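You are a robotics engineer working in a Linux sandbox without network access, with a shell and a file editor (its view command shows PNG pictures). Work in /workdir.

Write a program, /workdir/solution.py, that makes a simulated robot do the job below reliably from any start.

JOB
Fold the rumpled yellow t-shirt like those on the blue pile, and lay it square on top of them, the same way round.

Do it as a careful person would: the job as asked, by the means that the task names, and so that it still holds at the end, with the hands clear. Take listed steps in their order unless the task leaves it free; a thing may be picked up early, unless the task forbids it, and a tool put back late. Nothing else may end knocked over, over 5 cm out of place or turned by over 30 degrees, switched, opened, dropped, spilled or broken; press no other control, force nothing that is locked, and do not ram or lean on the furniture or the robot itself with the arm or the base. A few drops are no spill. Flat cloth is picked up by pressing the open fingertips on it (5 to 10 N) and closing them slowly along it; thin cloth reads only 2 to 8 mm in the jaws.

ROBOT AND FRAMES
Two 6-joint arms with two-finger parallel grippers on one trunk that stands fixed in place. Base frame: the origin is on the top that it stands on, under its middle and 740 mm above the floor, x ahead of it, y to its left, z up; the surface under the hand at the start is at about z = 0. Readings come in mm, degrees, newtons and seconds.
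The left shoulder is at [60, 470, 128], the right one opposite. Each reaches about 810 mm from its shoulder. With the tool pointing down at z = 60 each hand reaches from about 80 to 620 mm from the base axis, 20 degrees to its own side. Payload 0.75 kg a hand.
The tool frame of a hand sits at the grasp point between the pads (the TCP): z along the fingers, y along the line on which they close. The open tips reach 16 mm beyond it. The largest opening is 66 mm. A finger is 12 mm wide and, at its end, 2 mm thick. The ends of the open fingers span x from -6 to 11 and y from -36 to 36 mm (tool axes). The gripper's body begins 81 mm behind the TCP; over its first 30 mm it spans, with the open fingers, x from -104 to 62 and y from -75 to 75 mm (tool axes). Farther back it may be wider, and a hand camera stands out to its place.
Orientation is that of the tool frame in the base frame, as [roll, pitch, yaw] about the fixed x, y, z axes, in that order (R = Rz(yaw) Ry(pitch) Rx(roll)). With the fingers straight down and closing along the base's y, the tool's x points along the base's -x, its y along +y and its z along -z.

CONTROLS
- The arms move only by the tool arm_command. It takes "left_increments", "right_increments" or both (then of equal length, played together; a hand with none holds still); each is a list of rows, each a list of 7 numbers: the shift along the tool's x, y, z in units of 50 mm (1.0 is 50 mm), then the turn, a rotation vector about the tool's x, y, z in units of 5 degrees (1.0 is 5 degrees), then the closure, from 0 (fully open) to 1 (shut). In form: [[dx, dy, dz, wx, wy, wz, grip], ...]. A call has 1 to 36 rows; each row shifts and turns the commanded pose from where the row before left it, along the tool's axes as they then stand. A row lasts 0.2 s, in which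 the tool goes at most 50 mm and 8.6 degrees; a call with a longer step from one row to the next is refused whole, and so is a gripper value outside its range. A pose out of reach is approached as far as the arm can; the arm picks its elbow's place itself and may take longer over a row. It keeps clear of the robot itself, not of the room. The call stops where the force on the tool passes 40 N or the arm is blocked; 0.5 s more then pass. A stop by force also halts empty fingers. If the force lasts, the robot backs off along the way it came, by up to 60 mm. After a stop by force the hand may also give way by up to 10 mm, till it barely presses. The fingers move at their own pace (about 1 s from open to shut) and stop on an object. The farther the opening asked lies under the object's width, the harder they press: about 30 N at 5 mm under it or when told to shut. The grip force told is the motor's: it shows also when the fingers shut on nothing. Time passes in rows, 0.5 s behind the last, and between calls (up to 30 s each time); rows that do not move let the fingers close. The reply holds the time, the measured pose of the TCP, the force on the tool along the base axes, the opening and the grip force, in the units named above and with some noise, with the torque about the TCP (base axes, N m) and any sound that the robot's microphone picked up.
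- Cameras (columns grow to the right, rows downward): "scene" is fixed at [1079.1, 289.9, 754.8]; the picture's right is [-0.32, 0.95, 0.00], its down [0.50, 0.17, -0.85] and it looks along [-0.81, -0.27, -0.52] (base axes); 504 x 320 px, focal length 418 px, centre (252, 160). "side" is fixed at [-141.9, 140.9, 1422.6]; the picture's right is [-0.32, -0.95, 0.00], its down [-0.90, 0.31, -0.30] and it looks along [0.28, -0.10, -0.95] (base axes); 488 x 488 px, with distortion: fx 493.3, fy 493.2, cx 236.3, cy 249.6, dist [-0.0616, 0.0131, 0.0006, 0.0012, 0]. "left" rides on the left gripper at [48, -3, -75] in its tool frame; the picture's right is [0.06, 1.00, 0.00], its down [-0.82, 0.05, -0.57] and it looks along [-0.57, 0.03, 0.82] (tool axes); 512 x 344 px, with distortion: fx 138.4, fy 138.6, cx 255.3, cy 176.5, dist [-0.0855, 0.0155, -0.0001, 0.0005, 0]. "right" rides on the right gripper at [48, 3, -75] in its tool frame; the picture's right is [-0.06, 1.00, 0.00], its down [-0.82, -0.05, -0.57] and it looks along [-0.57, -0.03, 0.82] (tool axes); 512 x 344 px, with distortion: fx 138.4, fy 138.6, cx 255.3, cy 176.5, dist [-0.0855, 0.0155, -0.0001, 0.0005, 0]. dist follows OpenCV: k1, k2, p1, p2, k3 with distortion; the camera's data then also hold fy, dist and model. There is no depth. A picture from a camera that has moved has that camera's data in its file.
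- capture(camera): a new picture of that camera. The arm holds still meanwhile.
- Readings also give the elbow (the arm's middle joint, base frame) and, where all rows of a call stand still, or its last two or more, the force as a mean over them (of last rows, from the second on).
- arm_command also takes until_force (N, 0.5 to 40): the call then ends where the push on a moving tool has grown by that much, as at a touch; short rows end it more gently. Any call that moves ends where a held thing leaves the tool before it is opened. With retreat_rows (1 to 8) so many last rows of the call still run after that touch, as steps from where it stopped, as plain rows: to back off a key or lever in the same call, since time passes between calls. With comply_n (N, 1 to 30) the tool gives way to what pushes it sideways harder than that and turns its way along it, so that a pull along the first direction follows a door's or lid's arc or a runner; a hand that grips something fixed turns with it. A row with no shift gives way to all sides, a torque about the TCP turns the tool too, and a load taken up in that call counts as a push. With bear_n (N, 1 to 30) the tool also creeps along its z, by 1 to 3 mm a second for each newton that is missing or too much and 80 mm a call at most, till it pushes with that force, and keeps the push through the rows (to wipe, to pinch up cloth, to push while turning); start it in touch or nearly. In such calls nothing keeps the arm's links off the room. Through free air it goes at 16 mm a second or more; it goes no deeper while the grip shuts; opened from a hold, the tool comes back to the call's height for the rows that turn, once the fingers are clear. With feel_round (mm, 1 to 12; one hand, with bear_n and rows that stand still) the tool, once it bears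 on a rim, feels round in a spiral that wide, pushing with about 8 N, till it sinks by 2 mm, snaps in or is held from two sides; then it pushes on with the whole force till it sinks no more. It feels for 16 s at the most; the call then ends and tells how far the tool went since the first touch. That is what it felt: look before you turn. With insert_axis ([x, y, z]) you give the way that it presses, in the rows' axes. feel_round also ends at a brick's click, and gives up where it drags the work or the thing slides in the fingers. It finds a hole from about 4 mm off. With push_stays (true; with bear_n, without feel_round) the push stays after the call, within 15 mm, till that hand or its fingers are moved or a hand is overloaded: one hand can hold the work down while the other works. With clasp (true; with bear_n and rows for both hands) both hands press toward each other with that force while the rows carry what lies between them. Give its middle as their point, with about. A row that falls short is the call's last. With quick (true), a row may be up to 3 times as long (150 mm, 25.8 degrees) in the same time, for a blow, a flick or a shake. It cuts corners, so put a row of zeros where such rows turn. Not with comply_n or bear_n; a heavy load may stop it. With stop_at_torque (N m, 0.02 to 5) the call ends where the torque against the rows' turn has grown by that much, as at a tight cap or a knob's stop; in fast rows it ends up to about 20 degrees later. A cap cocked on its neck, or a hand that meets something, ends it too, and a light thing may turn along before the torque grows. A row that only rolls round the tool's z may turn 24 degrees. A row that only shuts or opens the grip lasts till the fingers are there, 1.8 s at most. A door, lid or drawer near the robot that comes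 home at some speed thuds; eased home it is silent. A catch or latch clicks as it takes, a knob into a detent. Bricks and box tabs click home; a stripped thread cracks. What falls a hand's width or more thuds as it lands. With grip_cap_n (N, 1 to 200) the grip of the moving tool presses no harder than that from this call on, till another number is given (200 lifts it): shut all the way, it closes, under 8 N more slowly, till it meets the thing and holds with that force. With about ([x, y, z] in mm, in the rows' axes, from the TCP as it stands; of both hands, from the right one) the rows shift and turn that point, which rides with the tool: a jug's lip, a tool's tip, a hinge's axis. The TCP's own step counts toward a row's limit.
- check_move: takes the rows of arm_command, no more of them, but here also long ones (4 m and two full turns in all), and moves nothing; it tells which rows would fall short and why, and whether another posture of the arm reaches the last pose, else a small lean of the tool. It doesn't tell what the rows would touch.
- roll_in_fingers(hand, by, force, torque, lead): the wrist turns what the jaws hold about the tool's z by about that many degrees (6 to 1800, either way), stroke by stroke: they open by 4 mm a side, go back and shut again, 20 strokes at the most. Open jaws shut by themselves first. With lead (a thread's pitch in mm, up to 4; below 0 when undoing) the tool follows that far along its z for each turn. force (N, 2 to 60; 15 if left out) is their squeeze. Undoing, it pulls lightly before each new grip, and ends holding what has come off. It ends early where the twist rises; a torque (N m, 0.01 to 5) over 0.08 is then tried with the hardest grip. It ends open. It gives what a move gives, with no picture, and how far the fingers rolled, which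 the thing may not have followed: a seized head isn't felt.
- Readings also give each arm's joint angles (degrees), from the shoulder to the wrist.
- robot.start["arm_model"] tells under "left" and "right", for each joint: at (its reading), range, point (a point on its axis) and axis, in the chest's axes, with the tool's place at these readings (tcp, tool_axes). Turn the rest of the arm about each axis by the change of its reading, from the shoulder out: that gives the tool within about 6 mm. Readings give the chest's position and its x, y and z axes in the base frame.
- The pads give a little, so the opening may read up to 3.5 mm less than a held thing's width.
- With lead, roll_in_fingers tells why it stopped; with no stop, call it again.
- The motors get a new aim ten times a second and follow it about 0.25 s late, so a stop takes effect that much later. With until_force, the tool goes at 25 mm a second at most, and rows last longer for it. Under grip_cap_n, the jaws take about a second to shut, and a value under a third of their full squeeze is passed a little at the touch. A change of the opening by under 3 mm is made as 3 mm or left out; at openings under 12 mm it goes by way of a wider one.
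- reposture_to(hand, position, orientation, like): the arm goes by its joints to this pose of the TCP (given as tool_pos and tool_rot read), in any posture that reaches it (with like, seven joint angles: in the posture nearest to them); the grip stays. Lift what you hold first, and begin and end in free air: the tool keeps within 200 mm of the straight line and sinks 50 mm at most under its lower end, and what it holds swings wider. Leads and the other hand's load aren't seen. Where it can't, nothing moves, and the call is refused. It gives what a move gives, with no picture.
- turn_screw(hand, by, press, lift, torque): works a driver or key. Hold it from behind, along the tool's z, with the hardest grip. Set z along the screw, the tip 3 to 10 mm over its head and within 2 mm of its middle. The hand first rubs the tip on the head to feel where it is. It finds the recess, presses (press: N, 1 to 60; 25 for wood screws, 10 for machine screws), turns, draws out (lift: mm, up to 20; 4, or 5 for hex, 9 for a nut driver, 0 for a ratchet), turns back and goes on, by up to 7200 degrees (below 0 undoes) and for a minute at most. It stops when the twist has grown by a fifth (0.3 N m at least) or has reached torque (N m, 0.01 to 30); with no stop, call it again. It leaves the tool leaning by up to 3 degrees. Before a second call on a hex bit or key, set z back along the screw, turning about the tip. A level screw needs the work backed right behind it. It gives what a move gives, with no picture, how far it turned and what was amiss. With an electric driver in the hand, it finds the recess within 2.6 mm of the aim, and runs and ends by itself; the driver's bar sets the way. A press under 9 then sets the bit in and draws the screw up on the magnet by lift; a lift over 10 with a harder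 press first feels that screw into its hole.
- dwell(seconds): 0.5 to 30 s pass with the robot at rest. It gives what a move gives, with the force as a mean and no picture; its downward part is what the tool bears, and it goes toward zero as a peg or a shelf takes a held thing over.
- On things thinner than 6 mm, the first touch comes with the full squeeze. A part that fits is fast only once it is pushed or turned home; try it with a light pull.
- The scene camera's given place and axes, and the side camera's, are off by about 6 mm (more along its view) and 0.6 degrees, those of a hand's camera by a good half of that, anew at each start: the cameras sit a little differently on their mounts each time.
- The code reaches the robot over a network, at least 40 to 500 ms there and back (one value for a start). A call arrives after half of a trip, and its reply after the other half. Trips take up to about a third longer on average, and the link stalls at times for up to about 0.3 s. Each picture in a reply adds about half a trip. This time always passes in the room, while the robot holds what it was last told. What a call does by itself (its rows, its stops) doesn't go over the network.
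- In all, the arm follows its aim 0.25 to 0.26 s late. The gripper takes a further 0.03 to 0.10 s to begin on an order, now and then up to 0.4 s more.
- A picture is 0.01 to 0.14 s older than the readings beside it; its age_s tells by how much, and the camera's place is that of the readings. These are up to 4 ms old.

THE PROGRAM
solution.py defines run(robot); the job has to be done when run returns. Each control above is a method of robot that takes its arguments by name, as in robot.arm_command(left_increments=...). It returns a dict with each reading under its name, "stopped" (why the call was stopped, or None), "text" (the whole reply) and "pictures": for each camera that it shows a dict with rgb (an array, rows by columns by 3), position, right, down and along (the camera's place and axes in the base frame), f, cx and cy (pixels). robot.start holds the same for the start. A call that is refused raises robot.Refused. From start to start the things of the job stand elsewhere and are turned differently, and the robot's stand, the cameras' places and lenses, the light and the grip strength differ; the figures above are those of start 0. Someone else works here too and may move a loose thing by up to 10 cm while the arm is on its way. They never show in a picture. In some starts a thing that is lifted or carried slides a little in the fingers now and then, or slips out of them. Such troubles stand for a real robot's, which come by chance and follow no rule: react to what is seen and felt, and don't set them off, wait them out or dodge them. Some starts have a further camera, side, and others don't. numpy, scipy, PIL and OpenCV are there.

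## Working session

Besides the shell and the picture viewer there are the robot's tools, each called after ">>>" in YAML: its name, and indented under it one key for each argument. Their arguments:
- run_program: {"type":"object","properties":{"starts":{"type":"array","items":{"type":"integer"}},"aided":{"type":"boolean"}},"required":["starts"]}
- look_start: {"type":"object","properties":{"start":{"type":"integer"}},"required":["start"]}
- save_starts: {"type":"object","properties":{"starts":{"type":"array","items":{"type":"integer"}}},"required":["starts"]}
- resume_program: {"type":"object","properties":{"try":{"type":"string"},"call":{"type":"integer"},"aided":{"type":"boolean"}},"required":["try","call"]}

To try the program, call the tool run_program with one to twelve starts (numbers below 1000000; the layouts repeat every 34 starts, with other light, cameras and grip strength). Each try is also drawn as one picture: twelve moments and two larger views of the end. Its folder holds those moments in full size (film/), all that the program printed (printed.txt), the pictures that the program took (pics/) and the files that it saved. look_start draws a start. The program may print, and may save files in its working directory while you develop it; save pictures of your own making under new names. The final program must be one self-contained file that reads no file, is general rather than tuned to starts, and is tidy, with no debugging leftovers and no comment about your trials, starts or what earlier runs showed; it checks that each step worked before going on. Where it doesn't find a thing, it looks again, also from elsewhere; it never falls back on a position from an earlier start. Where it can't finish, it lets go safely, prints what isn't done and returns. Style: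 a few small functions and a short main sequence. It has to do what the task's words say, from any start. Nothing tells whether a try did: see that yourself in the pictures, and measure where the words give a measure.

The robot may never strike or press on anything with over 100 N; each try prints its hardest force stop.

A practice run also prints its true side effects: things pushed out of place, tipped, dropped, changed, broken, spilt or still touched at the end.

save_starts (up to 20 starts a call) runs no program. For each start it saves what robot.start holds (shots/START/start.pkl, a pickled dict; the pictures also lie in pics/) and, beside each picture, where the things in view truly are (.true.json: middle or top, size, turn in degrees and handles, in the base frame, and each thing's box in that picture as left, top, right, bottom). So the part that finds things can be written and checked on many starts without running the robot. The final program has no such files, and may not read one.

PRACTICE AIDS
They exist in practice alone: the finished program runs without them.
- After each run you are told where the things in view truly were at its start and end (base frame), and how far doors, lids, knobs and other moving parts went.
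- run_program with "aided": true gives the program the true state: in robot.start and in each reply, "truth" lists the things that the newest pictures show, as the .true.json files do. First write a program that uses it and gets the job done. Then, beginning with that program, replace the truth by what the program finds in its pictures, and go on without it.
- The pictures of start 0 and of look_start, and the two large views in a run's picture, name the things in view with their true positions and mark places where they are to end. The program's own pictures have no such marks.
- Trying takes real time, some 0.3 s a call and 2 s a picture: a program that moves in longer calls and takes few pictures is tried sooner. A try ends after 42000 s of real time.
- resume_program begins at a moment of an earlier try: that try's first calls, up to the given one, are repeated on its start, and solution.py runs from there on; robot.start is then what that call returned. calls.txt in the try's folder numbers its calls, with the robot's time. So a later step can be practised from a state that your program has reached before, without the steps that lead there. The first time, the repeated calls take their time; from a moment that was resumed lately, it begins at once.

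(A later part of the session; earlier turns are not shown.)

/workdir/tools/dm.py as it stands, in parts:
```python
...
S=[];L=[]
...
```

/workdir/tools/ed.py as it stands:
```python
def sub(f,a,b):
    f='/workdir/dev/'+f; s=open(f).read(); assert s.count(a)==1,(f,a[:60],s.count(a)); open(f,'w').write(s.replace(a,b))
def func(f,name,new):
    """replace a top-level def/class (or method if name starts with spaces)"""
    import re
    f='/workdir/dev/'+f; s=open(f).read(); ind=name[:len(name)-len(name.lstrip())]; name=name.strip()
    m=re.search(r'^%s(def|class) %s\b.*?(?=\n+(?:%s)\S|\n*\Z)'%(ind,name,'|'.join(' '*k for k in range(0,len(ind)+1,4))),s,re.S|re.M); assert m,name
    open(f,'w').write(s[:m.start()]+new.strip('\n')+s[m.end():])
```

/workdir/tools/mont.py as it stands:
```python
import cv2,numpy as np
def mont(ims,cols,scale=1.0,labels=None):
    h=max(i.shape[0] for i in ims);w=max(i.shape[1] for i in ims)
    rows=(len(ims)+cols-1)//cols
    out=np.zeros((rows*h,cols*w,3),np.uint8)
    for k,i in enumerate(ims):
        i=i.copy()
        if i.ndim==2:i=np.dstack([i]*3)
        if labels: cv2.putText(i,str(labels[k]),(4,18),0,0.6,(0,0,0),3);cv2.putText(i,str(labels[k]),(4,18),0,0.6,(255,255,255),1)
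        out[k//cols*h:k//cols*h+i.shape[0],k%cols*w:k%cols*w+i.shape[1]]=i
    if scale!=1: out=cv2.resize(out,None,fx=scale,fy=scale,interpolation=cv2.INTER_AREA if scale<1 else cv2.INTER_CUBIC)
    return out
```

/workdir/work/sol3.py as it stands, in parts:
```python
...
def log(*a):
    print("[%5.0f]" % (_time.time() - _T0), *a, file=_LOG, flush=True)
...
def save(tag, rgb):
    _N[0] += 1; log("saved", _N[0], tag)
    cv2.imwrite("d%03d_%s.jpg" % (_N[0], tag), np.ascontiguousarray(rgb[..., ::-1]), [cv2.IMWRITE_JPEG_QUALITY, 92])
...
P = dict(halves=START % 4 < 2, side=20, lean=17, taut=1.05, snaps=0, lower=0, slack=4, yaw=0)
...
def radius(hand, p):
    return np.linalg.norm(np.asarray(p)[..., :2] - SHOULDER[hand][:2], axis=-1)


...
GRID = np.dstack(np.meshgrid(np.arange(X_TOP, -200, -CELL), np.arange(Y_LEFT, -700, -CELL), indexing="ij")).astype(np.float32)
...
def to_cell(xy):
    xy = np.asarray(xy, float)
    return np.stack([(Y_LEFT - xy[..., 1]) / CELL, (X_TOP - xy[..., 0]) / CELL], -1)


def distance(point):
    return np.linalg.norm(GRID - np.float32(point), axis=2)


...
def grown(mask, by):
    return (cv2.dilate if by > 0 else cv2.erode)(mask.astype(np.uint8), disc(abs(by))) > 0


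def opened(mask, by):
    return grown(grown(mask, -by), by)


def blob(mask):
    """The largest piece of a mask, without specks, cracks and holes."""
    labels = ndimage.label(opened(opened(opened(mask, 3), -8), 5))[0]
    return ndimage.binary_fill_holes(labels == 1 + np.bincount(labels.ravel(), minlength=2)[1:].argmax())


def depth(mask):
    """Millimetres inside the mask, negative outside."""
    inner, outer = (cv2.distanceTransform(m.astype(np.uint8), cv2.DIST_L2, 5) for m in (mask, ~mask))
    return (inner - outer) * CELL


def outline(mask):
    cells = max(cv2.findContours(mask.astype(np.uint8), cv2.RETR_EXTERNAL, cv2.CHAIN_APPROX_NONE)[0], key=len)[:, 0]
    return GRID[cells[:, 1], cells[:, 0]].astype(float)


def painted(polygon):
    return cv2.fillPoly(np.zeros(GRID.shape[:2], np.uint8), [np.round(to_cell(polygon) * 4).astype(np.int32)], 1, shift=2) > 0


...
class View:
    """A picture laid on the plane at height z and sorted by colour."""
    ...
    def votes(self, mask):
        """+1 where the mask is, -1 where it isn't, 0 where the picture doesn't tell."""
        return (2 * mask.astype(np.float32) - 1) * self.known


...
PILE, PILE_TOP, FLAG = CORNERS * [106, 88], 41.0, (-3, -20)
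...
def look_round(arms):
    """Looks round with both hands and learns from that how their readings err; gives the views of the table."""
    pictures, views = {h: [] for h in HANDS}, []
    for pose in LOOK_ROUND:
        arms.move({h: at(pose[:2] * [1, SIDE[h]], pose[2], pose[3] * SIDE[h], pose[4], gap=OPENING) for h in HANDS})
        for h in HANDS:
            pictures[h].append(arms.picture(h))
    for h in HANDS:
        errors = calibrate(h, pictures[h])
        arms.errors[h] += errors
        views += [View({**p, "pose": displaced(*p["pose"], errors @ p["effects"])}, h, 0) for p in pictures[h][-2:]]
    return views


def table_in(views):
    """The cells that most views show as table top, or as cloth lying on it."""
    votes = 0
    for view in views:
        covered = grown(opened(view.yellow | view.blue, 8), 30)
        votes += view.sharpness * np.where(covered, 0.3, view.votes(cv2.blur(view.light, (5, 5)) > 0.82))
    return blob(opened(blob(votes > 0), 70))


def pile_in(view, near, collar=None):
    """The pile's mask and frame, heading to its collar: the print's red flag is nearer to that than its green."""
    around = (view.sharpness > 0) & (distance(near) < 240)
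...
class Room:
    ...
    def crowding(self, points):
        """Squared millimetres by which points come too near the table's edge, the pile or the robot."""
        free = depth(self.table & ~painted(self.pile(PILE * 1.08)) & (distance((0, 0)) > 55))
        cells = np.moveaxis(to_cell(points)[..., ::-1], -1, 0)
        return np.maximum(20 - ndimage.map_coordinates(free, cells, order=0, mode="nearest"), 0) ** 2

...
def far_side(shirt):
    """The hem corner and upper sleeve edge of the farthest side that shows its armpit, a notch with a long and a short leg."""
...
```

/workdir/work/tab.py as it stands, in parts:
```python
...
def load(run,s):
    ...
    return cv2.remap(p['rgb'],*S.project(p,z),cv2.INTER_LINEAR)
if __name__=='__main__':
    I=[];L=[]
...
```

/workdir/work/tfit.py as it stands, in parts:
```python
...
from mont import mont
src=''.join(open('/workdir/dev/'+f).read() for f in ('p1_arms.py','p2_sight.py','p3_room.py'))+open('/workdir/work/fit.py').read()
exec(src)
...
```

View /workdir/view/a.png

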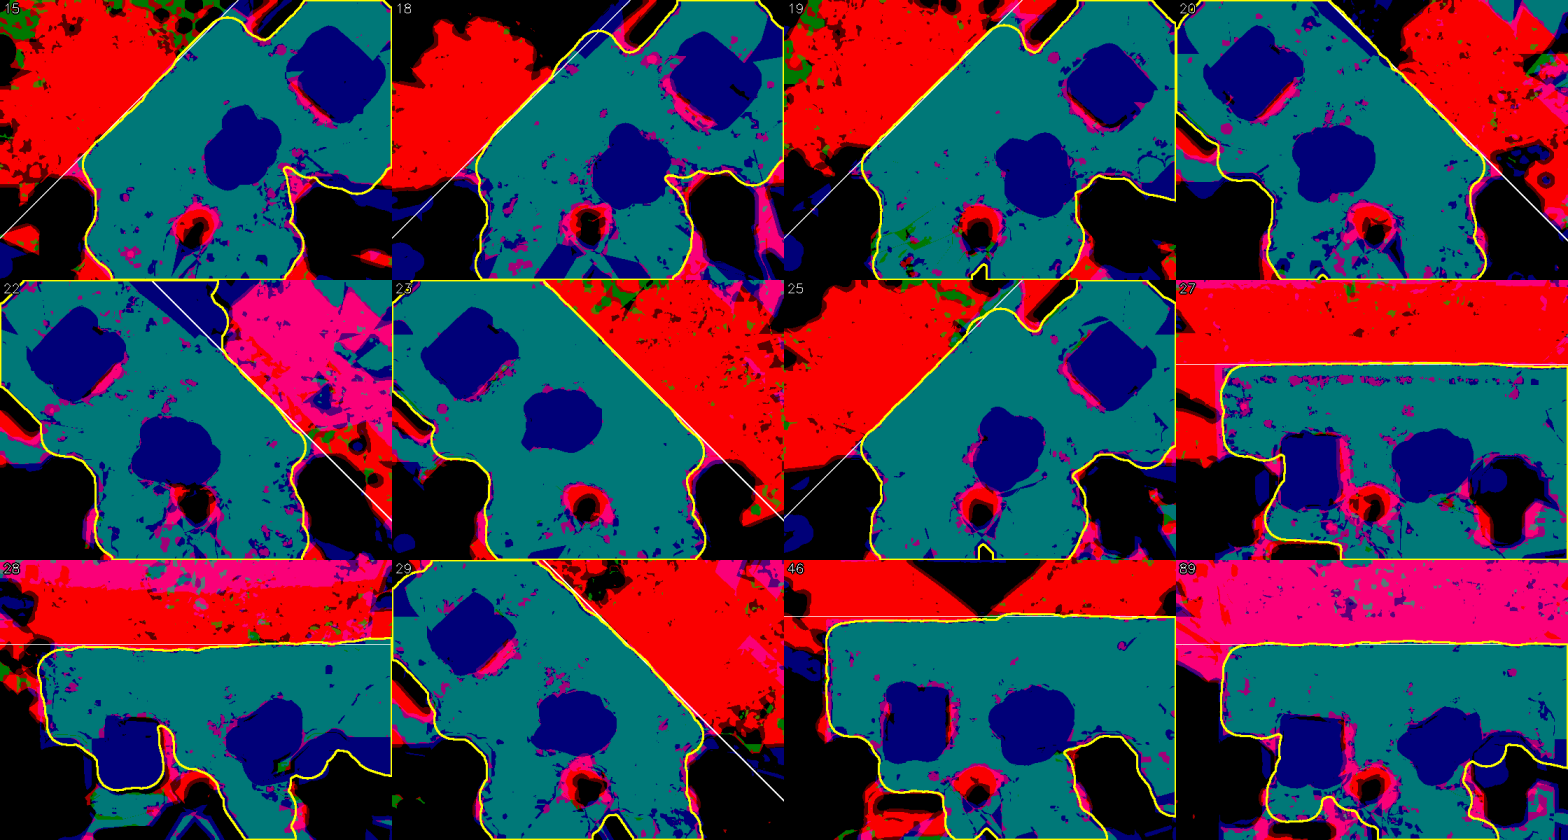

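```bash
cd /workdir; cat > /tmp/e.py <<'EOF'
import sys; sys.path.insert(0,'tools')
from ed import *
func('p3_room.py','table_in','''
def table_in(views):
    """The cells that most views show as table top, pale and without grain, or as cloth lying on it."""
    pale = rough = 0
    for view in views:
        covered = grown(opened(view.yellow | view.blue, 8), 30)
        grain = cv2.cornerMinEigenVal(cv2.GaussianBlur(np.log(view.light + 0.03), (0, 0), 1.6), 11)
        pale += view.sharpness * np.where(covered, 0.3, view.votes(cv2.blur(view.light, (5, 5)) > 0.82))
        rough += view.votes(grain > 2.5e-5) * grown(view.known & (view.sharpness > 0.25) & ~covered, -15)
    return blob(opened(blob((pale > 0) & ~opened(cv2.blur(np.sign(rough), (21, 21)) > 0.2, 35)), 70))
''')
sub('p3_room.py','for p in pictures[h][-2:]]','for p in pictures[h][3:]]')
sub('p3_room.py','''        free = depth(self.table & ~painted(self.pile(PILE * 1.08)) & (distance((0, 0)) > 55))''',
'''        robot = (distance((0, 0)) < 55) | (radius("left", GRID) < 70) | (radius("right", GRID) < 70)
        free = depth(self.table & ~painted(self.pile(PILE * 1.08)) & ~robot)''')
EOF
python /tmp/e.py; python tools/build.py final; cp solution.py work/sol3.py; python tools/build.py
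cat > work/tab4.py <<'EOF'
import sys; sys.path.insert(0,'work')
from tab import *
import sol3
X,Y=S.GRID[...,0],S.GRID[...,1]
A=(0,1,2,5,6,9,10,13,15,18,19,25,31);C=(3,12,21,26,27,28)
I=[];L=[]
for d in sorted(glob.glob('runs/%s_start*'%sys.argv[1])):
    s=int(d.split('start')[1]); P=load(sys.argv[1],s)
    V=[S.View(p,c,0) for c in P for p in (P[c][3:] if c in S.HANDS else P[c])]
    T=sol3.table_in(V); np.save('work/table_%d.npy'%s,T)
    w=sum(v.sharpness*v.known for v in V)+1e-6; im=np.clip(sum(v.top*(v.sharpness*v.known)[...,None] for v in V)/w[...,None]*190,0,255).astype(np.uint8)[...,::-1].copy() if hasattr(V[0],'top') else np.dstack([T*99]*3).astype(np.uint8)
    cv2.polylines(im,[np.round(S.to_cell(S.outline(T))).astype(np.int32)],True,(0,0,255),2); I.append(im);L.append(str(s))
cv2.imwrite('view/b.png',mont(I,6,0.4,L))
EOF
python work/tab4.py 052; python tools/dm.py 052 all state 8 0.5; cat tools/dm.py
```

```text
1169 lines
1272 lines
import sys,glob,cv2,numpy as np
sys.path.insert(0,'/workdir/tools')
from mont import mont
# dm.py run starts pattern cols scale
run=sys.argv[1];starts=sys.argv[2].split(',');pat=sys.argv[3];cols=int(sys.argv[4]);sc=float(sys.argv[5])
if starts==['all']: starts=sorted([d.split('start')[1] for d in glob.glob(f'/workdir/runs/{run}_start*')],key=int)
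S=[];L=[]
for s in starts:
    fs=sorted(sum([glob.glob(f'/workdir/runs/{run}_start{s}/d*{p}*.jpg') for p in pat.split(',')],[]))
    for f in fs:
        im=cv2.imread(f)
        if im.shape[:2]==(525,700): im=im[60:430,110:590]
        S.append(im);L.append(s+' '+f.split('/')[-1][1:-4])
cv2.imwrite('/workdir/view/a.png',mont(S,cols,sc,L))
```

View /workdir/view/b.png

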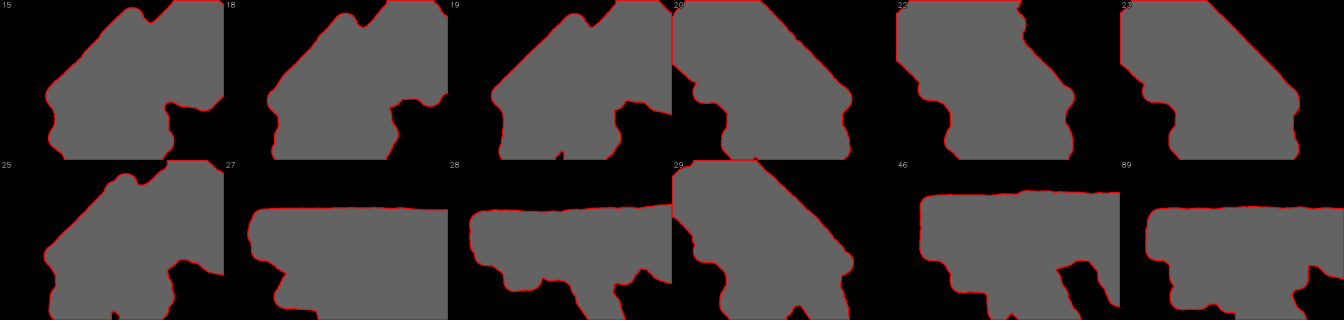

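View /workdir/view/a.png

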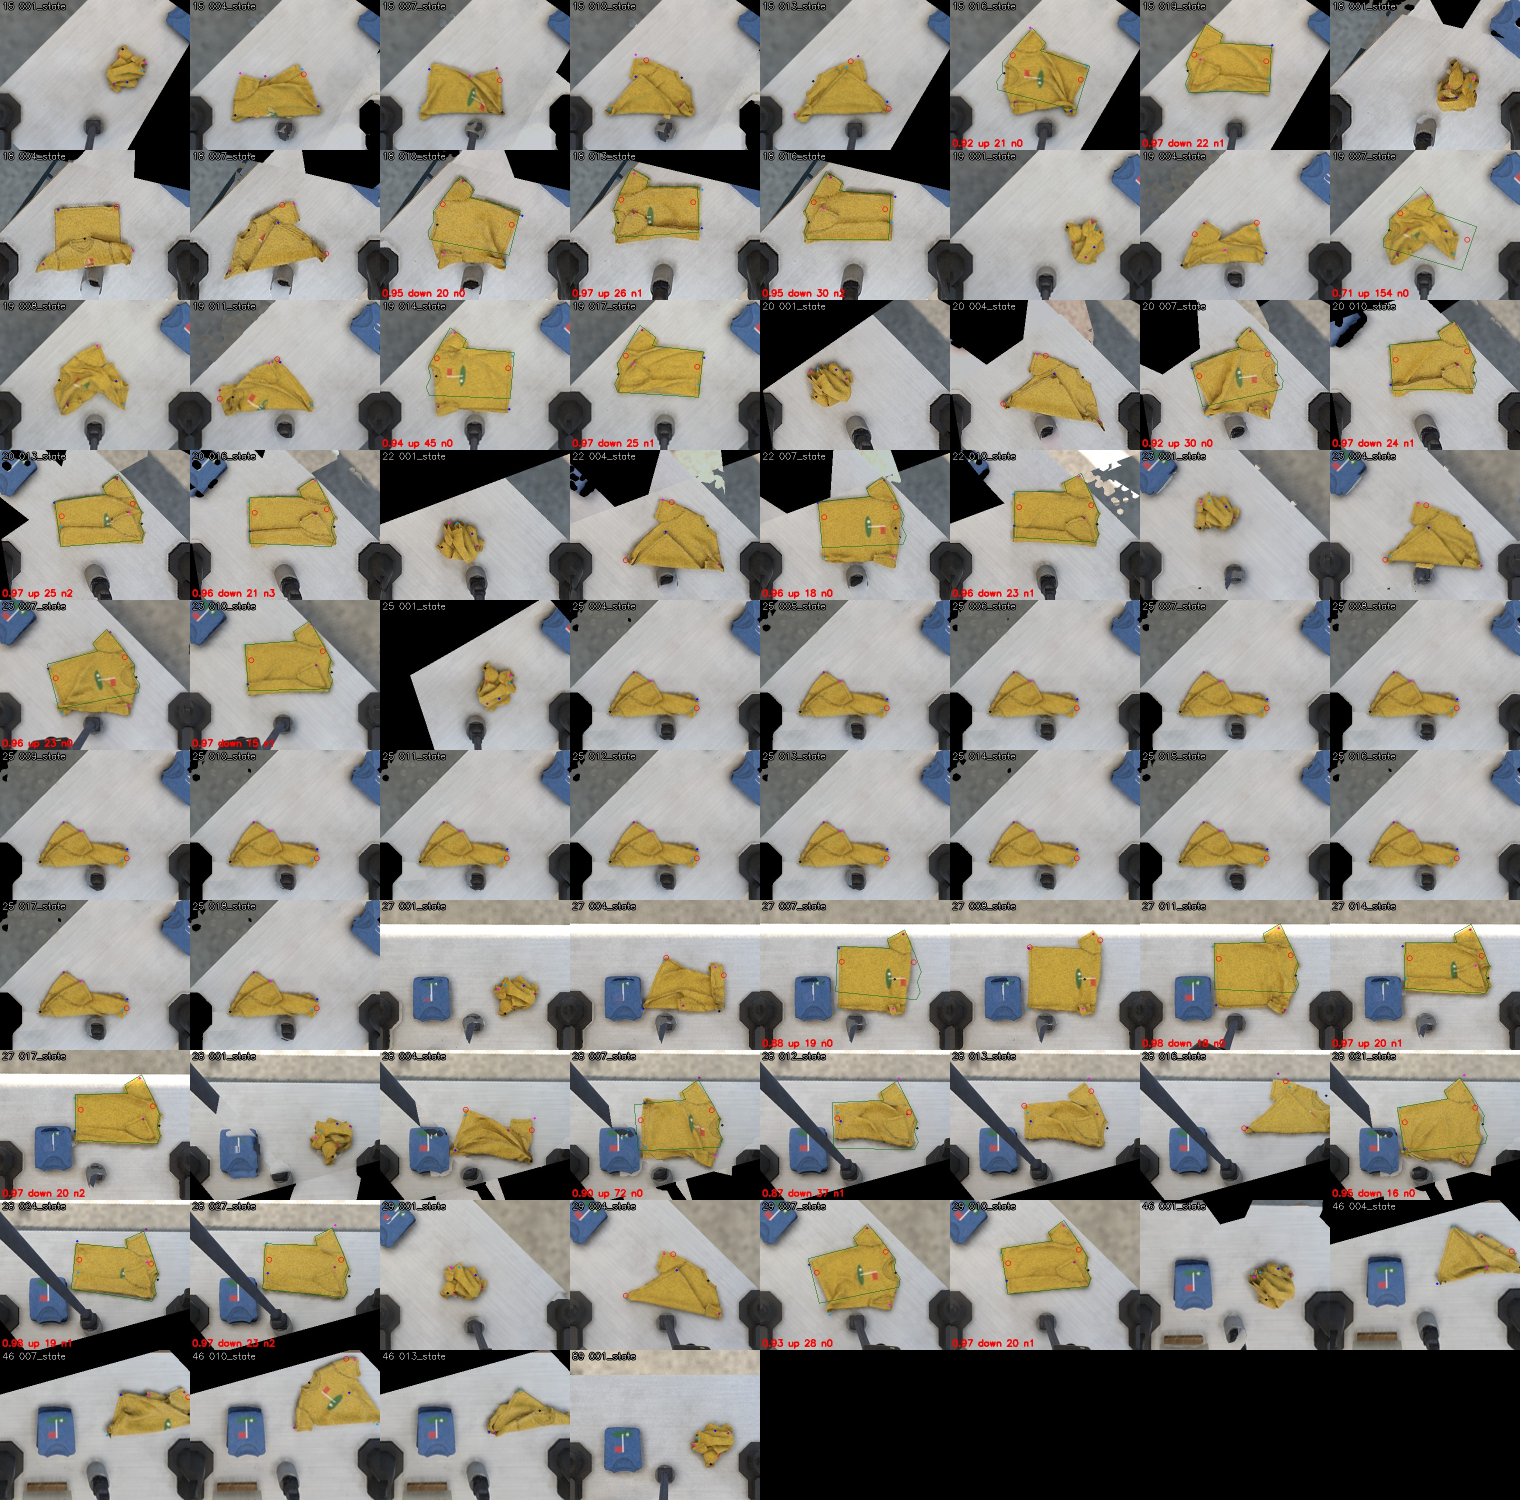

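```bash
cd /workdir; cat > work/spans.py <<'EOF'
import sys,glob,re,numpy as np
for r in sys.argv[1:]:
  for d in sorted(glob.glob('/workdir/runs/%s_start*'%r),key=lambda d:int(d.split('start')[1])):
    L=[l[8:].strip() for l in open(d+'/log.txt')]
    for i,l in enumerate(L):
        if l.startswith('span'):
            pos={};gaps=None
            for j in range(i+1,len(L)):
                if L[j].startswith('t=') and L[j].count('|')==2 and re.findall(r'w([\d.]+)',L[j]) and max(map(float,re.findall(r' w([\d.]+)',L[j])))<20:
                    pos={k:np.array(eval(p)) for k,p in re.findall(r'\| (\w) (\[[^\]]*\])',L[j])}; gaps=re.findall(r' w([\d.]+)',L[j])
                if L[j].startswith('state'): st=L[j]
                if L[j].startswith('truth'):
                    n=np.array(re.findall(r'-?[\d.]+',L[j])[:15],float).reshape(5,3); break
            else: continue
            if not pos: continue
            names=['H1','H2','S1','S2','N']; o=''
            for k,p in pos.items():
                dd=np.linalg.norm(n[:,:2]-p[:2],axis=1); o+=' %s:%s(%d)'%(k,names[dd.argmin()],dd.min())
            print(d[14:],round(float(l.split()[1])),o,gaps,st,L[i+1])
EOF
python work/spans.py 052 048 047 046 2>&1 | cut -c1-140; ls runs | cut -d_ -f1 | uniq -c | tail -12
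```

```text
052_start15 417  l:N(10) r:H1(18) ['1.8', '2.9'] state side  1 83 plan [62.5 50. ] 5 226
052_start15 364  l:H2(30) r:N(15) ['3.2', '2.9'] state side  1 83 plan [75.  62.5] 0 83
052_start15 378  l:H2(14) r:S2(50) ['4.7', '2.9'] state side  1 82 plan [75. 75.] 0 89
052_start15 395  l:S1(41) r:H1(32) ['3.6', '2.9'] state side  2 81 plan [75.  62.5] 5 141
052_start18 419  l:S2(22) r:S1(38) ['3.0', '4.0'] state side  1 109 plan [62.5 50. ] 5 243
052_start18 453  l:S2(15) r:H2(5) ['3.5', '2.9'] state side  2 100 plan [62.5 37.5] 10 526
052_start19 354  l:N(29) r:H1(43) ['3.4', '2.9'] state side  2 66 plan [75.  62.5] 0 78
052_start19 374  l:N(65) r:H2(29) ['4.2', '2.7'] state side  2 82 plan [75. 75.] 0 88
052_start20 454  l:H2(15) r:S2(8) ['2.4', '2.2'] state side  2 98 plan [ 62.5 -37.5] -10 523
052_start22 425  l:H2(21) r:S2(13) ['4.2', '2.7'] state side  2 107 plan [ 62.5 -50. ] -5 289
052_start23 426  l:H2(19) r:S2(16) ['3.3', '2.6'] state side  2 96 plan [ 62.5 -50. ] -5 292
052_start25 354  l:N(29) r:H2(11) ['3.5', '3.5'] state side  1 60 plan [75.  62.5] 0 78
052_start27 355  l:H1(15) r:N(9) ['3.0', '5.7'] state side  2 81 plan [ 87.5 -87.5] 0 88
052_start28 334  l:H1(14) r:N(43) ['4.0', '3.3'] state side  2 74 plan [100.  -87.5] 0 74
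052_start28 440  l:H1(5) r:S1(37) ['2.3', '2.6'] state side  2 80 plan [ 237.5 -287.5] 5 141
052_start29 427  l:H2(21) r:S2(25) ['3.5', '2.9'] state side  2 86 plan [ 75. -50.] -10 298
052_start46 405  l:H1(18) r:N(23) ['3.4', '3.0'] state side  1 73 plan [ 250. -275.] 5 183
052_start46 431  l:H2(16) r:N(62) ['2.9', '1.9'] state side  1 75 plan [ 237.5 -287.5] 5 143
052_start46 394  l:S2(21) r:H2(12) ['2.9', '3.8'] state side  1 103 plan [ 250.  -262.5] 5 210
052_start46 435  l:H1(6) r:S1(29) ['3.0', '2.9'] state side  0 55 plan [ 237.5 -287.5] 5 142
052_start46 416  l:N(26) r:H1(28) ['3.1', '3.8'] state side  0 55 plan [ 250. -275.] 5 183
048_start15 406  l:N(12) r:H2(132) ['1.8', '2.5'] state side  2 81 plan [75.  62.5] 5 147
048_start15 398  l:S1(59) r:H1(41) ['3.6', '4.0'] state side  0 70 plan [75.  62.5] 5 143
048_start15 394  l:S1(57) r:H1(16) ['3.2', '2.5'] state side  0 70 plan [75.  62.5] 5 141
048_start18 402  l:S2(50) r:H2(46) ['1.7', '2.1'] state side  2 112 plan [75.  62.5] 5 144
048_start19 356  l:N(28) r:H2(21) ['4.2', '3.8'] state side  2 83 plan [75.  62.5] 0 79
048_start20 410  l:H2(26) r:S2(61) ['2.4', '2.4'] state side  0 87 plan [ 62.5 -62.5] -5 168
048_start20 398  l:H2(42) r:S2(30) ['4.3', '3.0'] state side  2 94 plan [ 75.  -62.5] -5 142
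048_start22 424  l:H2(27) r:S2(19) ['3.0', '2.3'] state side  2 89 plan [ 62.5 -50. ] -5 280
048_start23 383  l:H2(14) r:N(45) ['3.3', '2.6'] state side  2 77 plan [ 75. -75.] 0 101
048_start25 403  l:S2(58) r:H2(21) ['3.0', '3.2'] state side  2 94 plan [75.  62.5] 5 145
048_start27 358  l:H2(25) r:S2(46) ['3.4', '3.0'] state side  0 77 plan [112.5 -87.5] 0 91
048_start27 410  l:H2(27) r:S2(21) ['3.0', '2.7'] state side  2 86 plan [ 212.5 -275. ] 15 635
048_start28 401  l:S1(38) r:S2(21) ['4.3', '2.3'] state side  1 76 plan [ 250. -275.] 5 200
048_start28 365  l:H2(23) r:S2(38) ['2.6', '3.3'] state side  2 89 plan [ 237.5 -237.5] 5 171
048_start29 432  l:H2(11) r:S2(12) ['3.6', '2.9'] state side  2 86 plan [ 75. -50.] -10 301
048_start29 364  l:H1(39) r:N(25) ['4.5', '3.6'] state side  2 86 plan [ 75.  -62.5] 0 82
048_start46 381  l:H1(18) r:N(18) ['2.2', '3.1'] state side  1 74 plan [ 250.  -262.5] 5 193
048_start46 340  l:H1(51) r:S1(35) ['2.5', '4.3'] state side  2 86 plan [ 75.  -87.5] 0 75
048_start46 368  l:H2(29) r:N(35) ['2.7', '3.4'] state side  1 81 plan [ 237.5 -237.5] 5 180
048_start46 416  l:H2(22) r:S2(43) ['3.0', '3.0'] state side  1 81 plan [ 250. -275.] 5 183
048_start89 409  l:S1(18) r:S2(30) ['3.4', '3.4'] state side  1 99 plan [ 250. -275.] 5 175
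048_start89 407  l:H2(19) r:S2(32) ['3.4', '3.8'] state side  2 83 plan [ 250. -275.] 5 178
      1 041
      1 042
     12 043
     12 044
      1 045
      1 046
      1 047
     12 048
     12 049
     12 050
      4 051
     12 052
```

```bash
cd /workdir; for s in 15 18 19 20 22 23 27 28 29; do grep -h "^.\{8\}laid" runs/052_start$s/log.txt | cut -c9-760; done | sed 's/.name.: .[a-z -]*.,//g' | cut -c1-620; python tools/dm.py 052 all laid,packet,strip 9 0.62
```

```text
laid [[0.0, -4.0], [4.0, -7.0]] [  6. -15.] {'shirt': { 'centre': [270.0, -164.0, 60.0], 'corners': [[293.0, -33.0, 48.0], [161.0, -152.0, 69.0], [234.0, -279.0, 58.0], [396.0, -165.0, 45.0]], 'top_z': 85.0, 'own_corners': [[343.0, -63.0, 46.0], [356.0, -137.0, 57.0], [267.0, -87.0, 64.0], [335.0, -190.0, 55.0]], 'lies_open': 0.23, 'neck': [341.0, -87.0, 52.0]}, 'pile': { 'centre': [278.0, -159.0, 31.0], 'size': [189.0, 229.0, 21.0], 'yaw': -58.0, 'tilt': 0, 'foot_top_z': [21.0, 42.0]}, 'lower': [281.0, -167.0, -60.0]}
laid [[5.0, -2.0], [-5.0, 1.0]] [  6. -18.] {'shirt': { 'centre': [270.0, -187.0, 58.0], 'corners': [[305.0, -59.0, 57.0], [154.0, -193.0, 61.0], [236.0, -305.0, 59.0], [393.0, -176.0, 49.0]], 'top_z': 82.0, 'own_corners': [[328.0, -82.0, 55.0], [344.0, -129.0, 49.0], [276.0, -104.0, 68.0], [341.0, -239.0, 49.0]], 'lies_open': 0.22, 'neck': [344.0, -106.0, 61.0]}, 'pile': { 'centre': [274.0, -181.0, 31.0], 'size': [189.0, 229.0, 21.0], 'yaw': -58.0, 'tilt': 0, 'foot_top_z': [21.0, 42.0]}, 'lower': [277.0, -188.0, -60.0]}
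laid [[10.0, 0.0], [2.0, -4.0]] [ 18. -28.] {'shirt': { 'centre': [253.0, -168.0, 59.0], 'corners': [[300.0, -47.0, 59.0], [140.0, -154.0, 66.0], [213.0, -283.0, 68.0], [391.0, -183.0, 52.0]], 'top_z': 81.0, 'own_corners': [[297.0, -72.0, 54.0], [343.0, -160.0, 48.0], [266.0, -93.0, 64.0], [316.0, -191.0, 62.0]], 'lies_open': 0.24, 'neck': [341.0, -102.0, 44.0]}, 'pile': { 'centre': [261.0, -170.0, 31.0], 'size': [189.0, 229.0, 21.0], 'yaw': -57.0, 'tilt': 0, 'foot_top_z': [21.0, 42.0]}, 'lower': [264.0, -177.0, -59.0]}
laid [[4.0, 17.0], [17.0, -0.0]] [-1. -5.] {'shirt': { 'centre': [337.0, 120.0, 55.0], 'corners': [[269.0, 240.0, 53.0], [203.0, 93.0, 44.0], [386.0, 11.0, 76.0], [453.0, 144.0, 63.0]], 'top_z': 81.0, 'own_corners': [[221.0, 106.0, 43.0], [293.0, 199.0, 46.0], [267.0, 103.0, 49.0], [318.0, 193.0, 61.0]], 'lies_open': 0.27, 'neck': [233.0, 175.0, 43.0]}, 'pile': { 'centre': [324.0, 133.0, 31.0], 'size': [189.0, 229.0, 21.0], 'yaw': 63.0, 'tilt': 0, 'foot_top_z': [21.0, 42.0]}, 'lower': [326.0, 138.0, 62.0]}
laid [[-5.0, 8.0], [8.0, -6.0]] [ -6. -29.] {'shirt': { 'centre': [331.0, 119.0, 57.0], 'corners': [[254.0, 231.0, 58.0], [213.0, 63.0, 58.0], [399.0, 23.0, 58.0], [447.0, 157.0, 67.0]], 'top_z': 79.0, 'own_corners': [[226.0, 110.0, 44.0], [247.0, 187.0, 54.0], [279.0, 79.0, 55.0], [294.0, 175.0, 64.0]], 'lies_open': 0.25, 'neck': [236.0, 170.0, 51.0]}, 'pile': { 'centre': [319.0, 124.0, 31.0], 'size': [189.0, 229.0, 21.0], 'yaw': 70.0, 'tilt': 0, 'foot_top_z': [21.0, 42.0]}, 'lower': [324.0, 130.0, 68.0]}
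laid [[1.0, 5.0], [10.0, 7.0]] [-11. -25.] {'shirt': { 'centre': [351.0, 128.0, 54.0], 'corners': [[277.0, 240.0, 70.0], [232.0, 62.0, 39.0], [420.0, 24.0, 57.0], [461.0, 186.0, 61.0]], 'top_z': 80.0, 'own_corners': [[237.0, 112.0, 49.0], [254.0, 207.0, 51.0], [297.0, 86.0, 51.0], [327.0, 177.0, 59.0]], 'lies_open': 0.26, 'neck': [253.0, 166.0, 54.0]}, 'pile': { 'centre': [343.0, 133.0, 31.0], 'size': [189.0, 229.0, 21.0], 'yaw': 77.0, 'tilt': 0, 'foot_top_z': [21.0, 42.0]}, 'lower': [348.0, 139.0, 75.0]}
laid [[-2.0, 11.0], [14.0, 7.0]] [ -2. -20.] {'shirt': { 'centre': [297.0, 178.0, 55.0], 'corners': [[185.0, 105.0, 47.0], [376.0, 76.0, 59.0], [416.0, 224.0, 59.0], [224.0, 289.0, 50.0]], 'top_z': 77.0, 'own_corners': [[192.0, 146.0, 43.0], [225.0, 259.0, 49.0], [222.0, 155.0, 50.0], [260.0, 228.0, 67.0]], 'lies_open': 0.26, 'neck': [198.0, 210.0, 43.0]}, 'pile': { 'centre': [283.0, 182.0, 31.0], 'size': [189.0, 229.0, 21.0], 'yaw': 73.0, 'tilt': 0, 'foot_top_z': [21.0, 42.0]}, 'lower': [277.0, 194.0, 73.0]}
laid [[10.0, -8.0], [12.0, 1.0]] [ 19. -26.] {'shirt': { 'centre': [322.0, 187.0, 55.0], 'corners': [[206.0, 118.0, 53.0], [396.0, 82.0, 63.0], [435.0, 243.0, 58.0], [236.0, 303.0, 47.0]], 'top_z': 77.0, 'own_corners': [[234.0, 179.0, 51.0], [247.0, 262.0, 54.0], [252.0, 188.0, 53.0], [272.0, 223.0, 71.0]], 'lies_open': 0.27, 'neck': [225.0, 225.0, 44.0]}, 'pile': { 'centre': [327.0, 192.0, 31.0], 'size': [189.0, 229.0, 21.0], 'yaw': 77.0, 'tilt': 0, 'foot_top_z': [21.0, 42.0]}, 'lower': [320.0, 204.0, 75.0]}
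laid [[-5.0, 7.0], [11.0, -6.0]] [-10.  -9.] {'shirt': { 'centre': [389.0, 157.0, 55.0], 'corners': [[302.0, 251.0, 61.0], [282.0, 88.0, 42.0], [472.0, 62.0, 52.0], [501.0, 212.0, 63.0]], 'top_z': 78.0, 'own_corners': [[281.0, 163.0, 51.0], [301.0, 211.0, 48.0], [330.0, 113.0, 51.0], [348.0, 205.0, 69.0]], 'lies_open': 0.25, 'neck': [288.0, 174.0, 54.0]}, 'pile': { 'centre': [380.0, 166.0, 31.0], 'size': [189.0, 229.0, 21.0], 'yaw': 79.0, 'tilt': 0, 'foot_top_z': [21.0, 42.0]}, 'lower': [385.0, 175.0, 78.0]}
```

View /workdir/view/a.png

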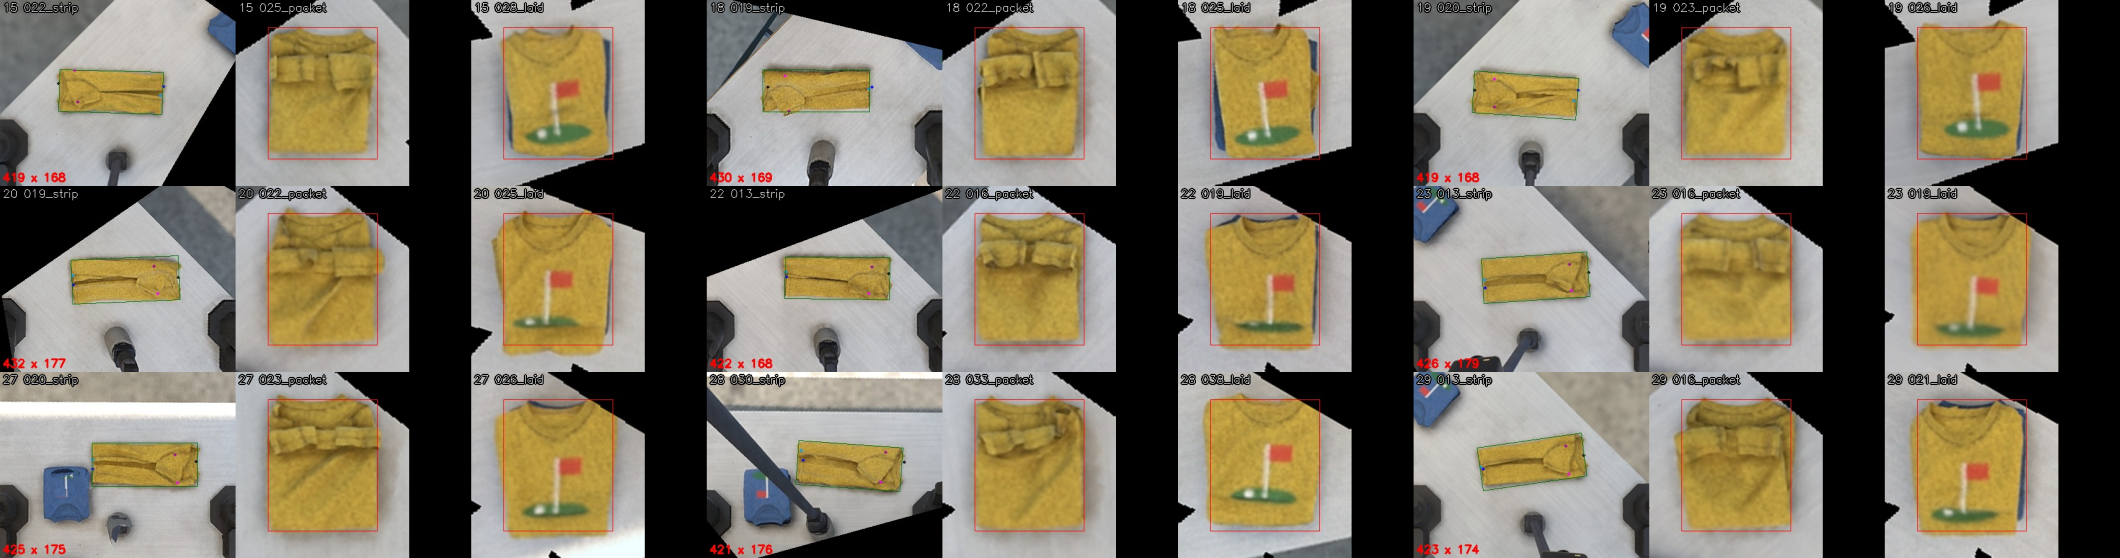

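```bash
cd /workdir; ls runs/052_start23/film; python - <<'EOF'
import cv2,glob
for f in sorted(glob.glob('runs/052_start23/film/*'))[-3:]: print(f,cv2.imread(f).shape)
print(cv2.imread('runs/052_start23/film.png').shape)
EOF
```

```text
00_0s.png
01_14s.png
02_29s.png
03_55s.png
04_78s.png
05_96s.png
06_113s.png
07_144s.png
08_172s.png
09_218s.png
10_259s.png
11_280s.png
runs/052_start23/film/09_218s.png (400, 640, 3)
runs/052_start23/film/10_259s.png (400, 640, 3)
runs/052_start23/film/11_280s.png (400, 640, 3)
(1000, 1280, 3)
```

View /workdir/runs/052_start22/film.png

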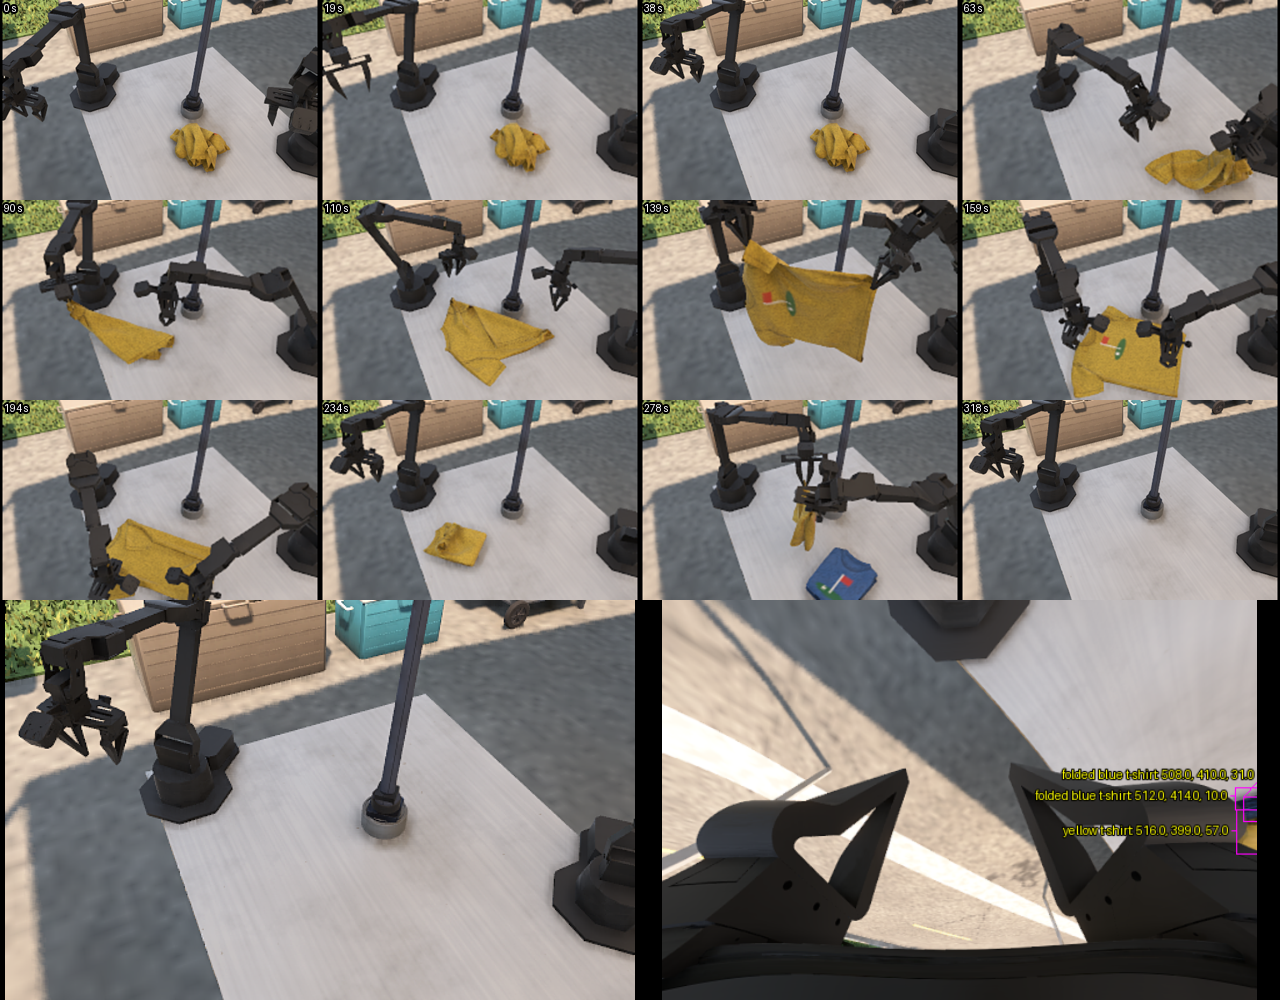

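```bash
cd /workdir; cat tools/laid.py | head -30; python tools/dm.py 052 15,18,19,20,23,27,28,29 end 4 1
```

```text
import sys,glob,re,numpy as np
for d in sorted(glob.glob(f'/workdir/runs/{sys.argv[1]}_start*')):
    for l in open(d+'/log.txt'):
        if ' laid [' in l and '{' in l:
            T=eval(l[l.index('{'):]); 
            if not T: print(d.split('start')[1], l[8:l.index('{')]); continue
            s,p=T['shirt'],T['pile']; a=np.radians(p['yaw']+90)
            A=np.array([[np.cos(a),np.sin(a)],[-np.sin(a),np.cos(a)]]); f=lambda q:np.r_[A@(np.array(q[:2])-p['centre'][:2]),q[2]].round().astype(int).tolist()
            print(d.split('start')[1].rjust(4), l[8:l.index('{')], 'centre',f(s['centre']),'neck',f(s['neck']),'top',s['top_z'],'\n      corners',sorted(f(c) for c in s['corners']),'hem',[f(c) for c in s['own_corners'][:2]])
```

View /workdir/view/a.png

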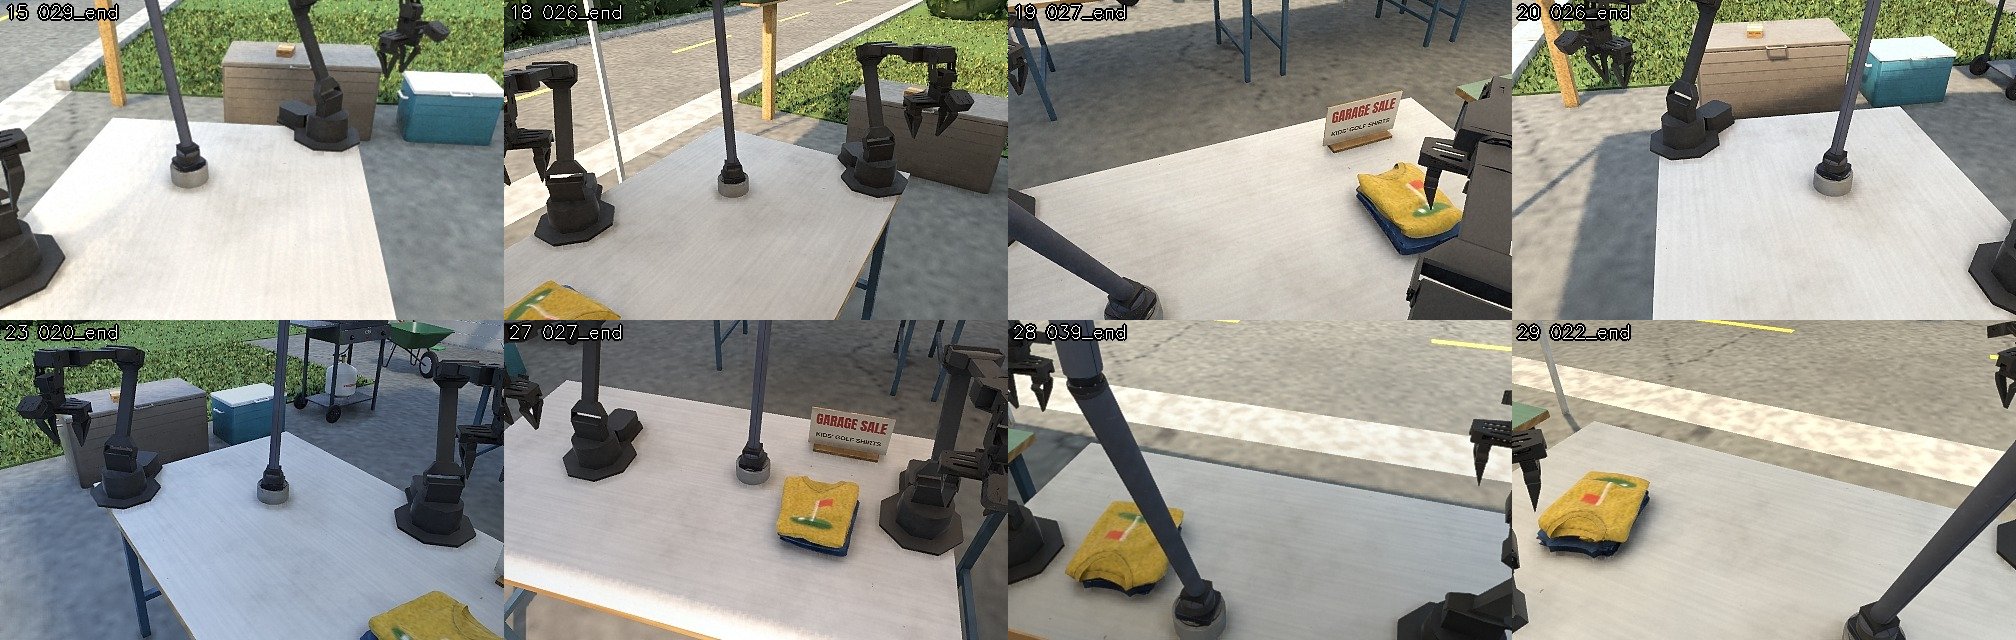

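```bash
cd /workdir; cat > work/sides.py <<'EOF'
import sys,glob,re,pickle,numpy as np,cv2,importlib
sys.path.insert(0,'work'); sys.path.insert(0,'tools')
import sol3 as S
from mont import mont
def collect():
  D=[]
  for r in ('043','044','048','052','053','054','055'):
    for d in sorted(glob.glob('/workdir/runs/%s_start*'%r),key=lambda d:int(d.split('start')[1])):
        L=[l[8:].strip() for l in open(d+'/log.txt')]; op=False
        for i,l in enumerate(L):
            if l.startswith('span'): op=True
            if l.startswith('saved') and l.endswith('state') and op and L[i-1].startswith('truth'):
                op=False; im=cv2.imread(d+'/d%03d_state.jpg'%int(l.split()[1])); n=np.array(re.findall(r'-?[\d.]+',L[i-1])[:15],float).reshape(5,3)
                full=np.zeros((400,560,3),np.uint8); full[70:70+im.shape[0],90:90+im.shape[1]]=im
                b,g,rr=np.moveaxis(cv2.medianBlur(full,5).astype(float)+3,2,0); m=((np.minimum(rr,g)-b)/np.maximum(rr,g)>0.25)&(g>0.5*rr)
                m=S.blob(S.opened(m,-8)); D.append((d[14:].replace('_start','/')+'.'+l.split()[1],full,m,n))
  return D
D=collect()
def show(f):
    I=[];L=[];c={}
    for name,im,m,n in D:
        s=int(name.split('/')[1].split('.')[0]); far=-1 if s%34 in (0,1,2,5,6,9,10,13,15,18,19,25,31) else 1
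        r=f(m,far); im=im.copy(); v='none'
        if len(r):
            h,sl=r; dh=np.linalg.norm(n[:,:2]-h,axis=1); ds=np.linalg.norm(n[:,:2]-sl,axis=1)
            ok=(dh[0]<55 and ds[3]<85) or (dh[1]<55 and ds[2]<85); par=(h-sl)[1]*far>0
            v=('OK' if ok else 'BAD')+('' if par else '-rev')
            for p,col in((h,(255,0,0)),(sl,(255,0,255))): cv2.circle(im,tuple(int(x) for x in S.to_cell(p)),11,col,2)
        c[v]=c.get(v,0)+1; cc=int(np.nonzero(m)[1].mean()); cc=min(max(cc,125),435)
        I.append(im[90:330,cc-125:cc+125]);L.append(name+' '+v)
    print(c); cv2.imwrite('view/a.png',mont(I,11,0.72,L))
if __name__=='__main__': show(lambda m,far:S.far_side(m))
EOF
python work/sides.py
```

```text
{'OK': 48, 'BAD-rev': 3, 'OK-rev': 5, 'BAD': 6, 'none': 9}
```

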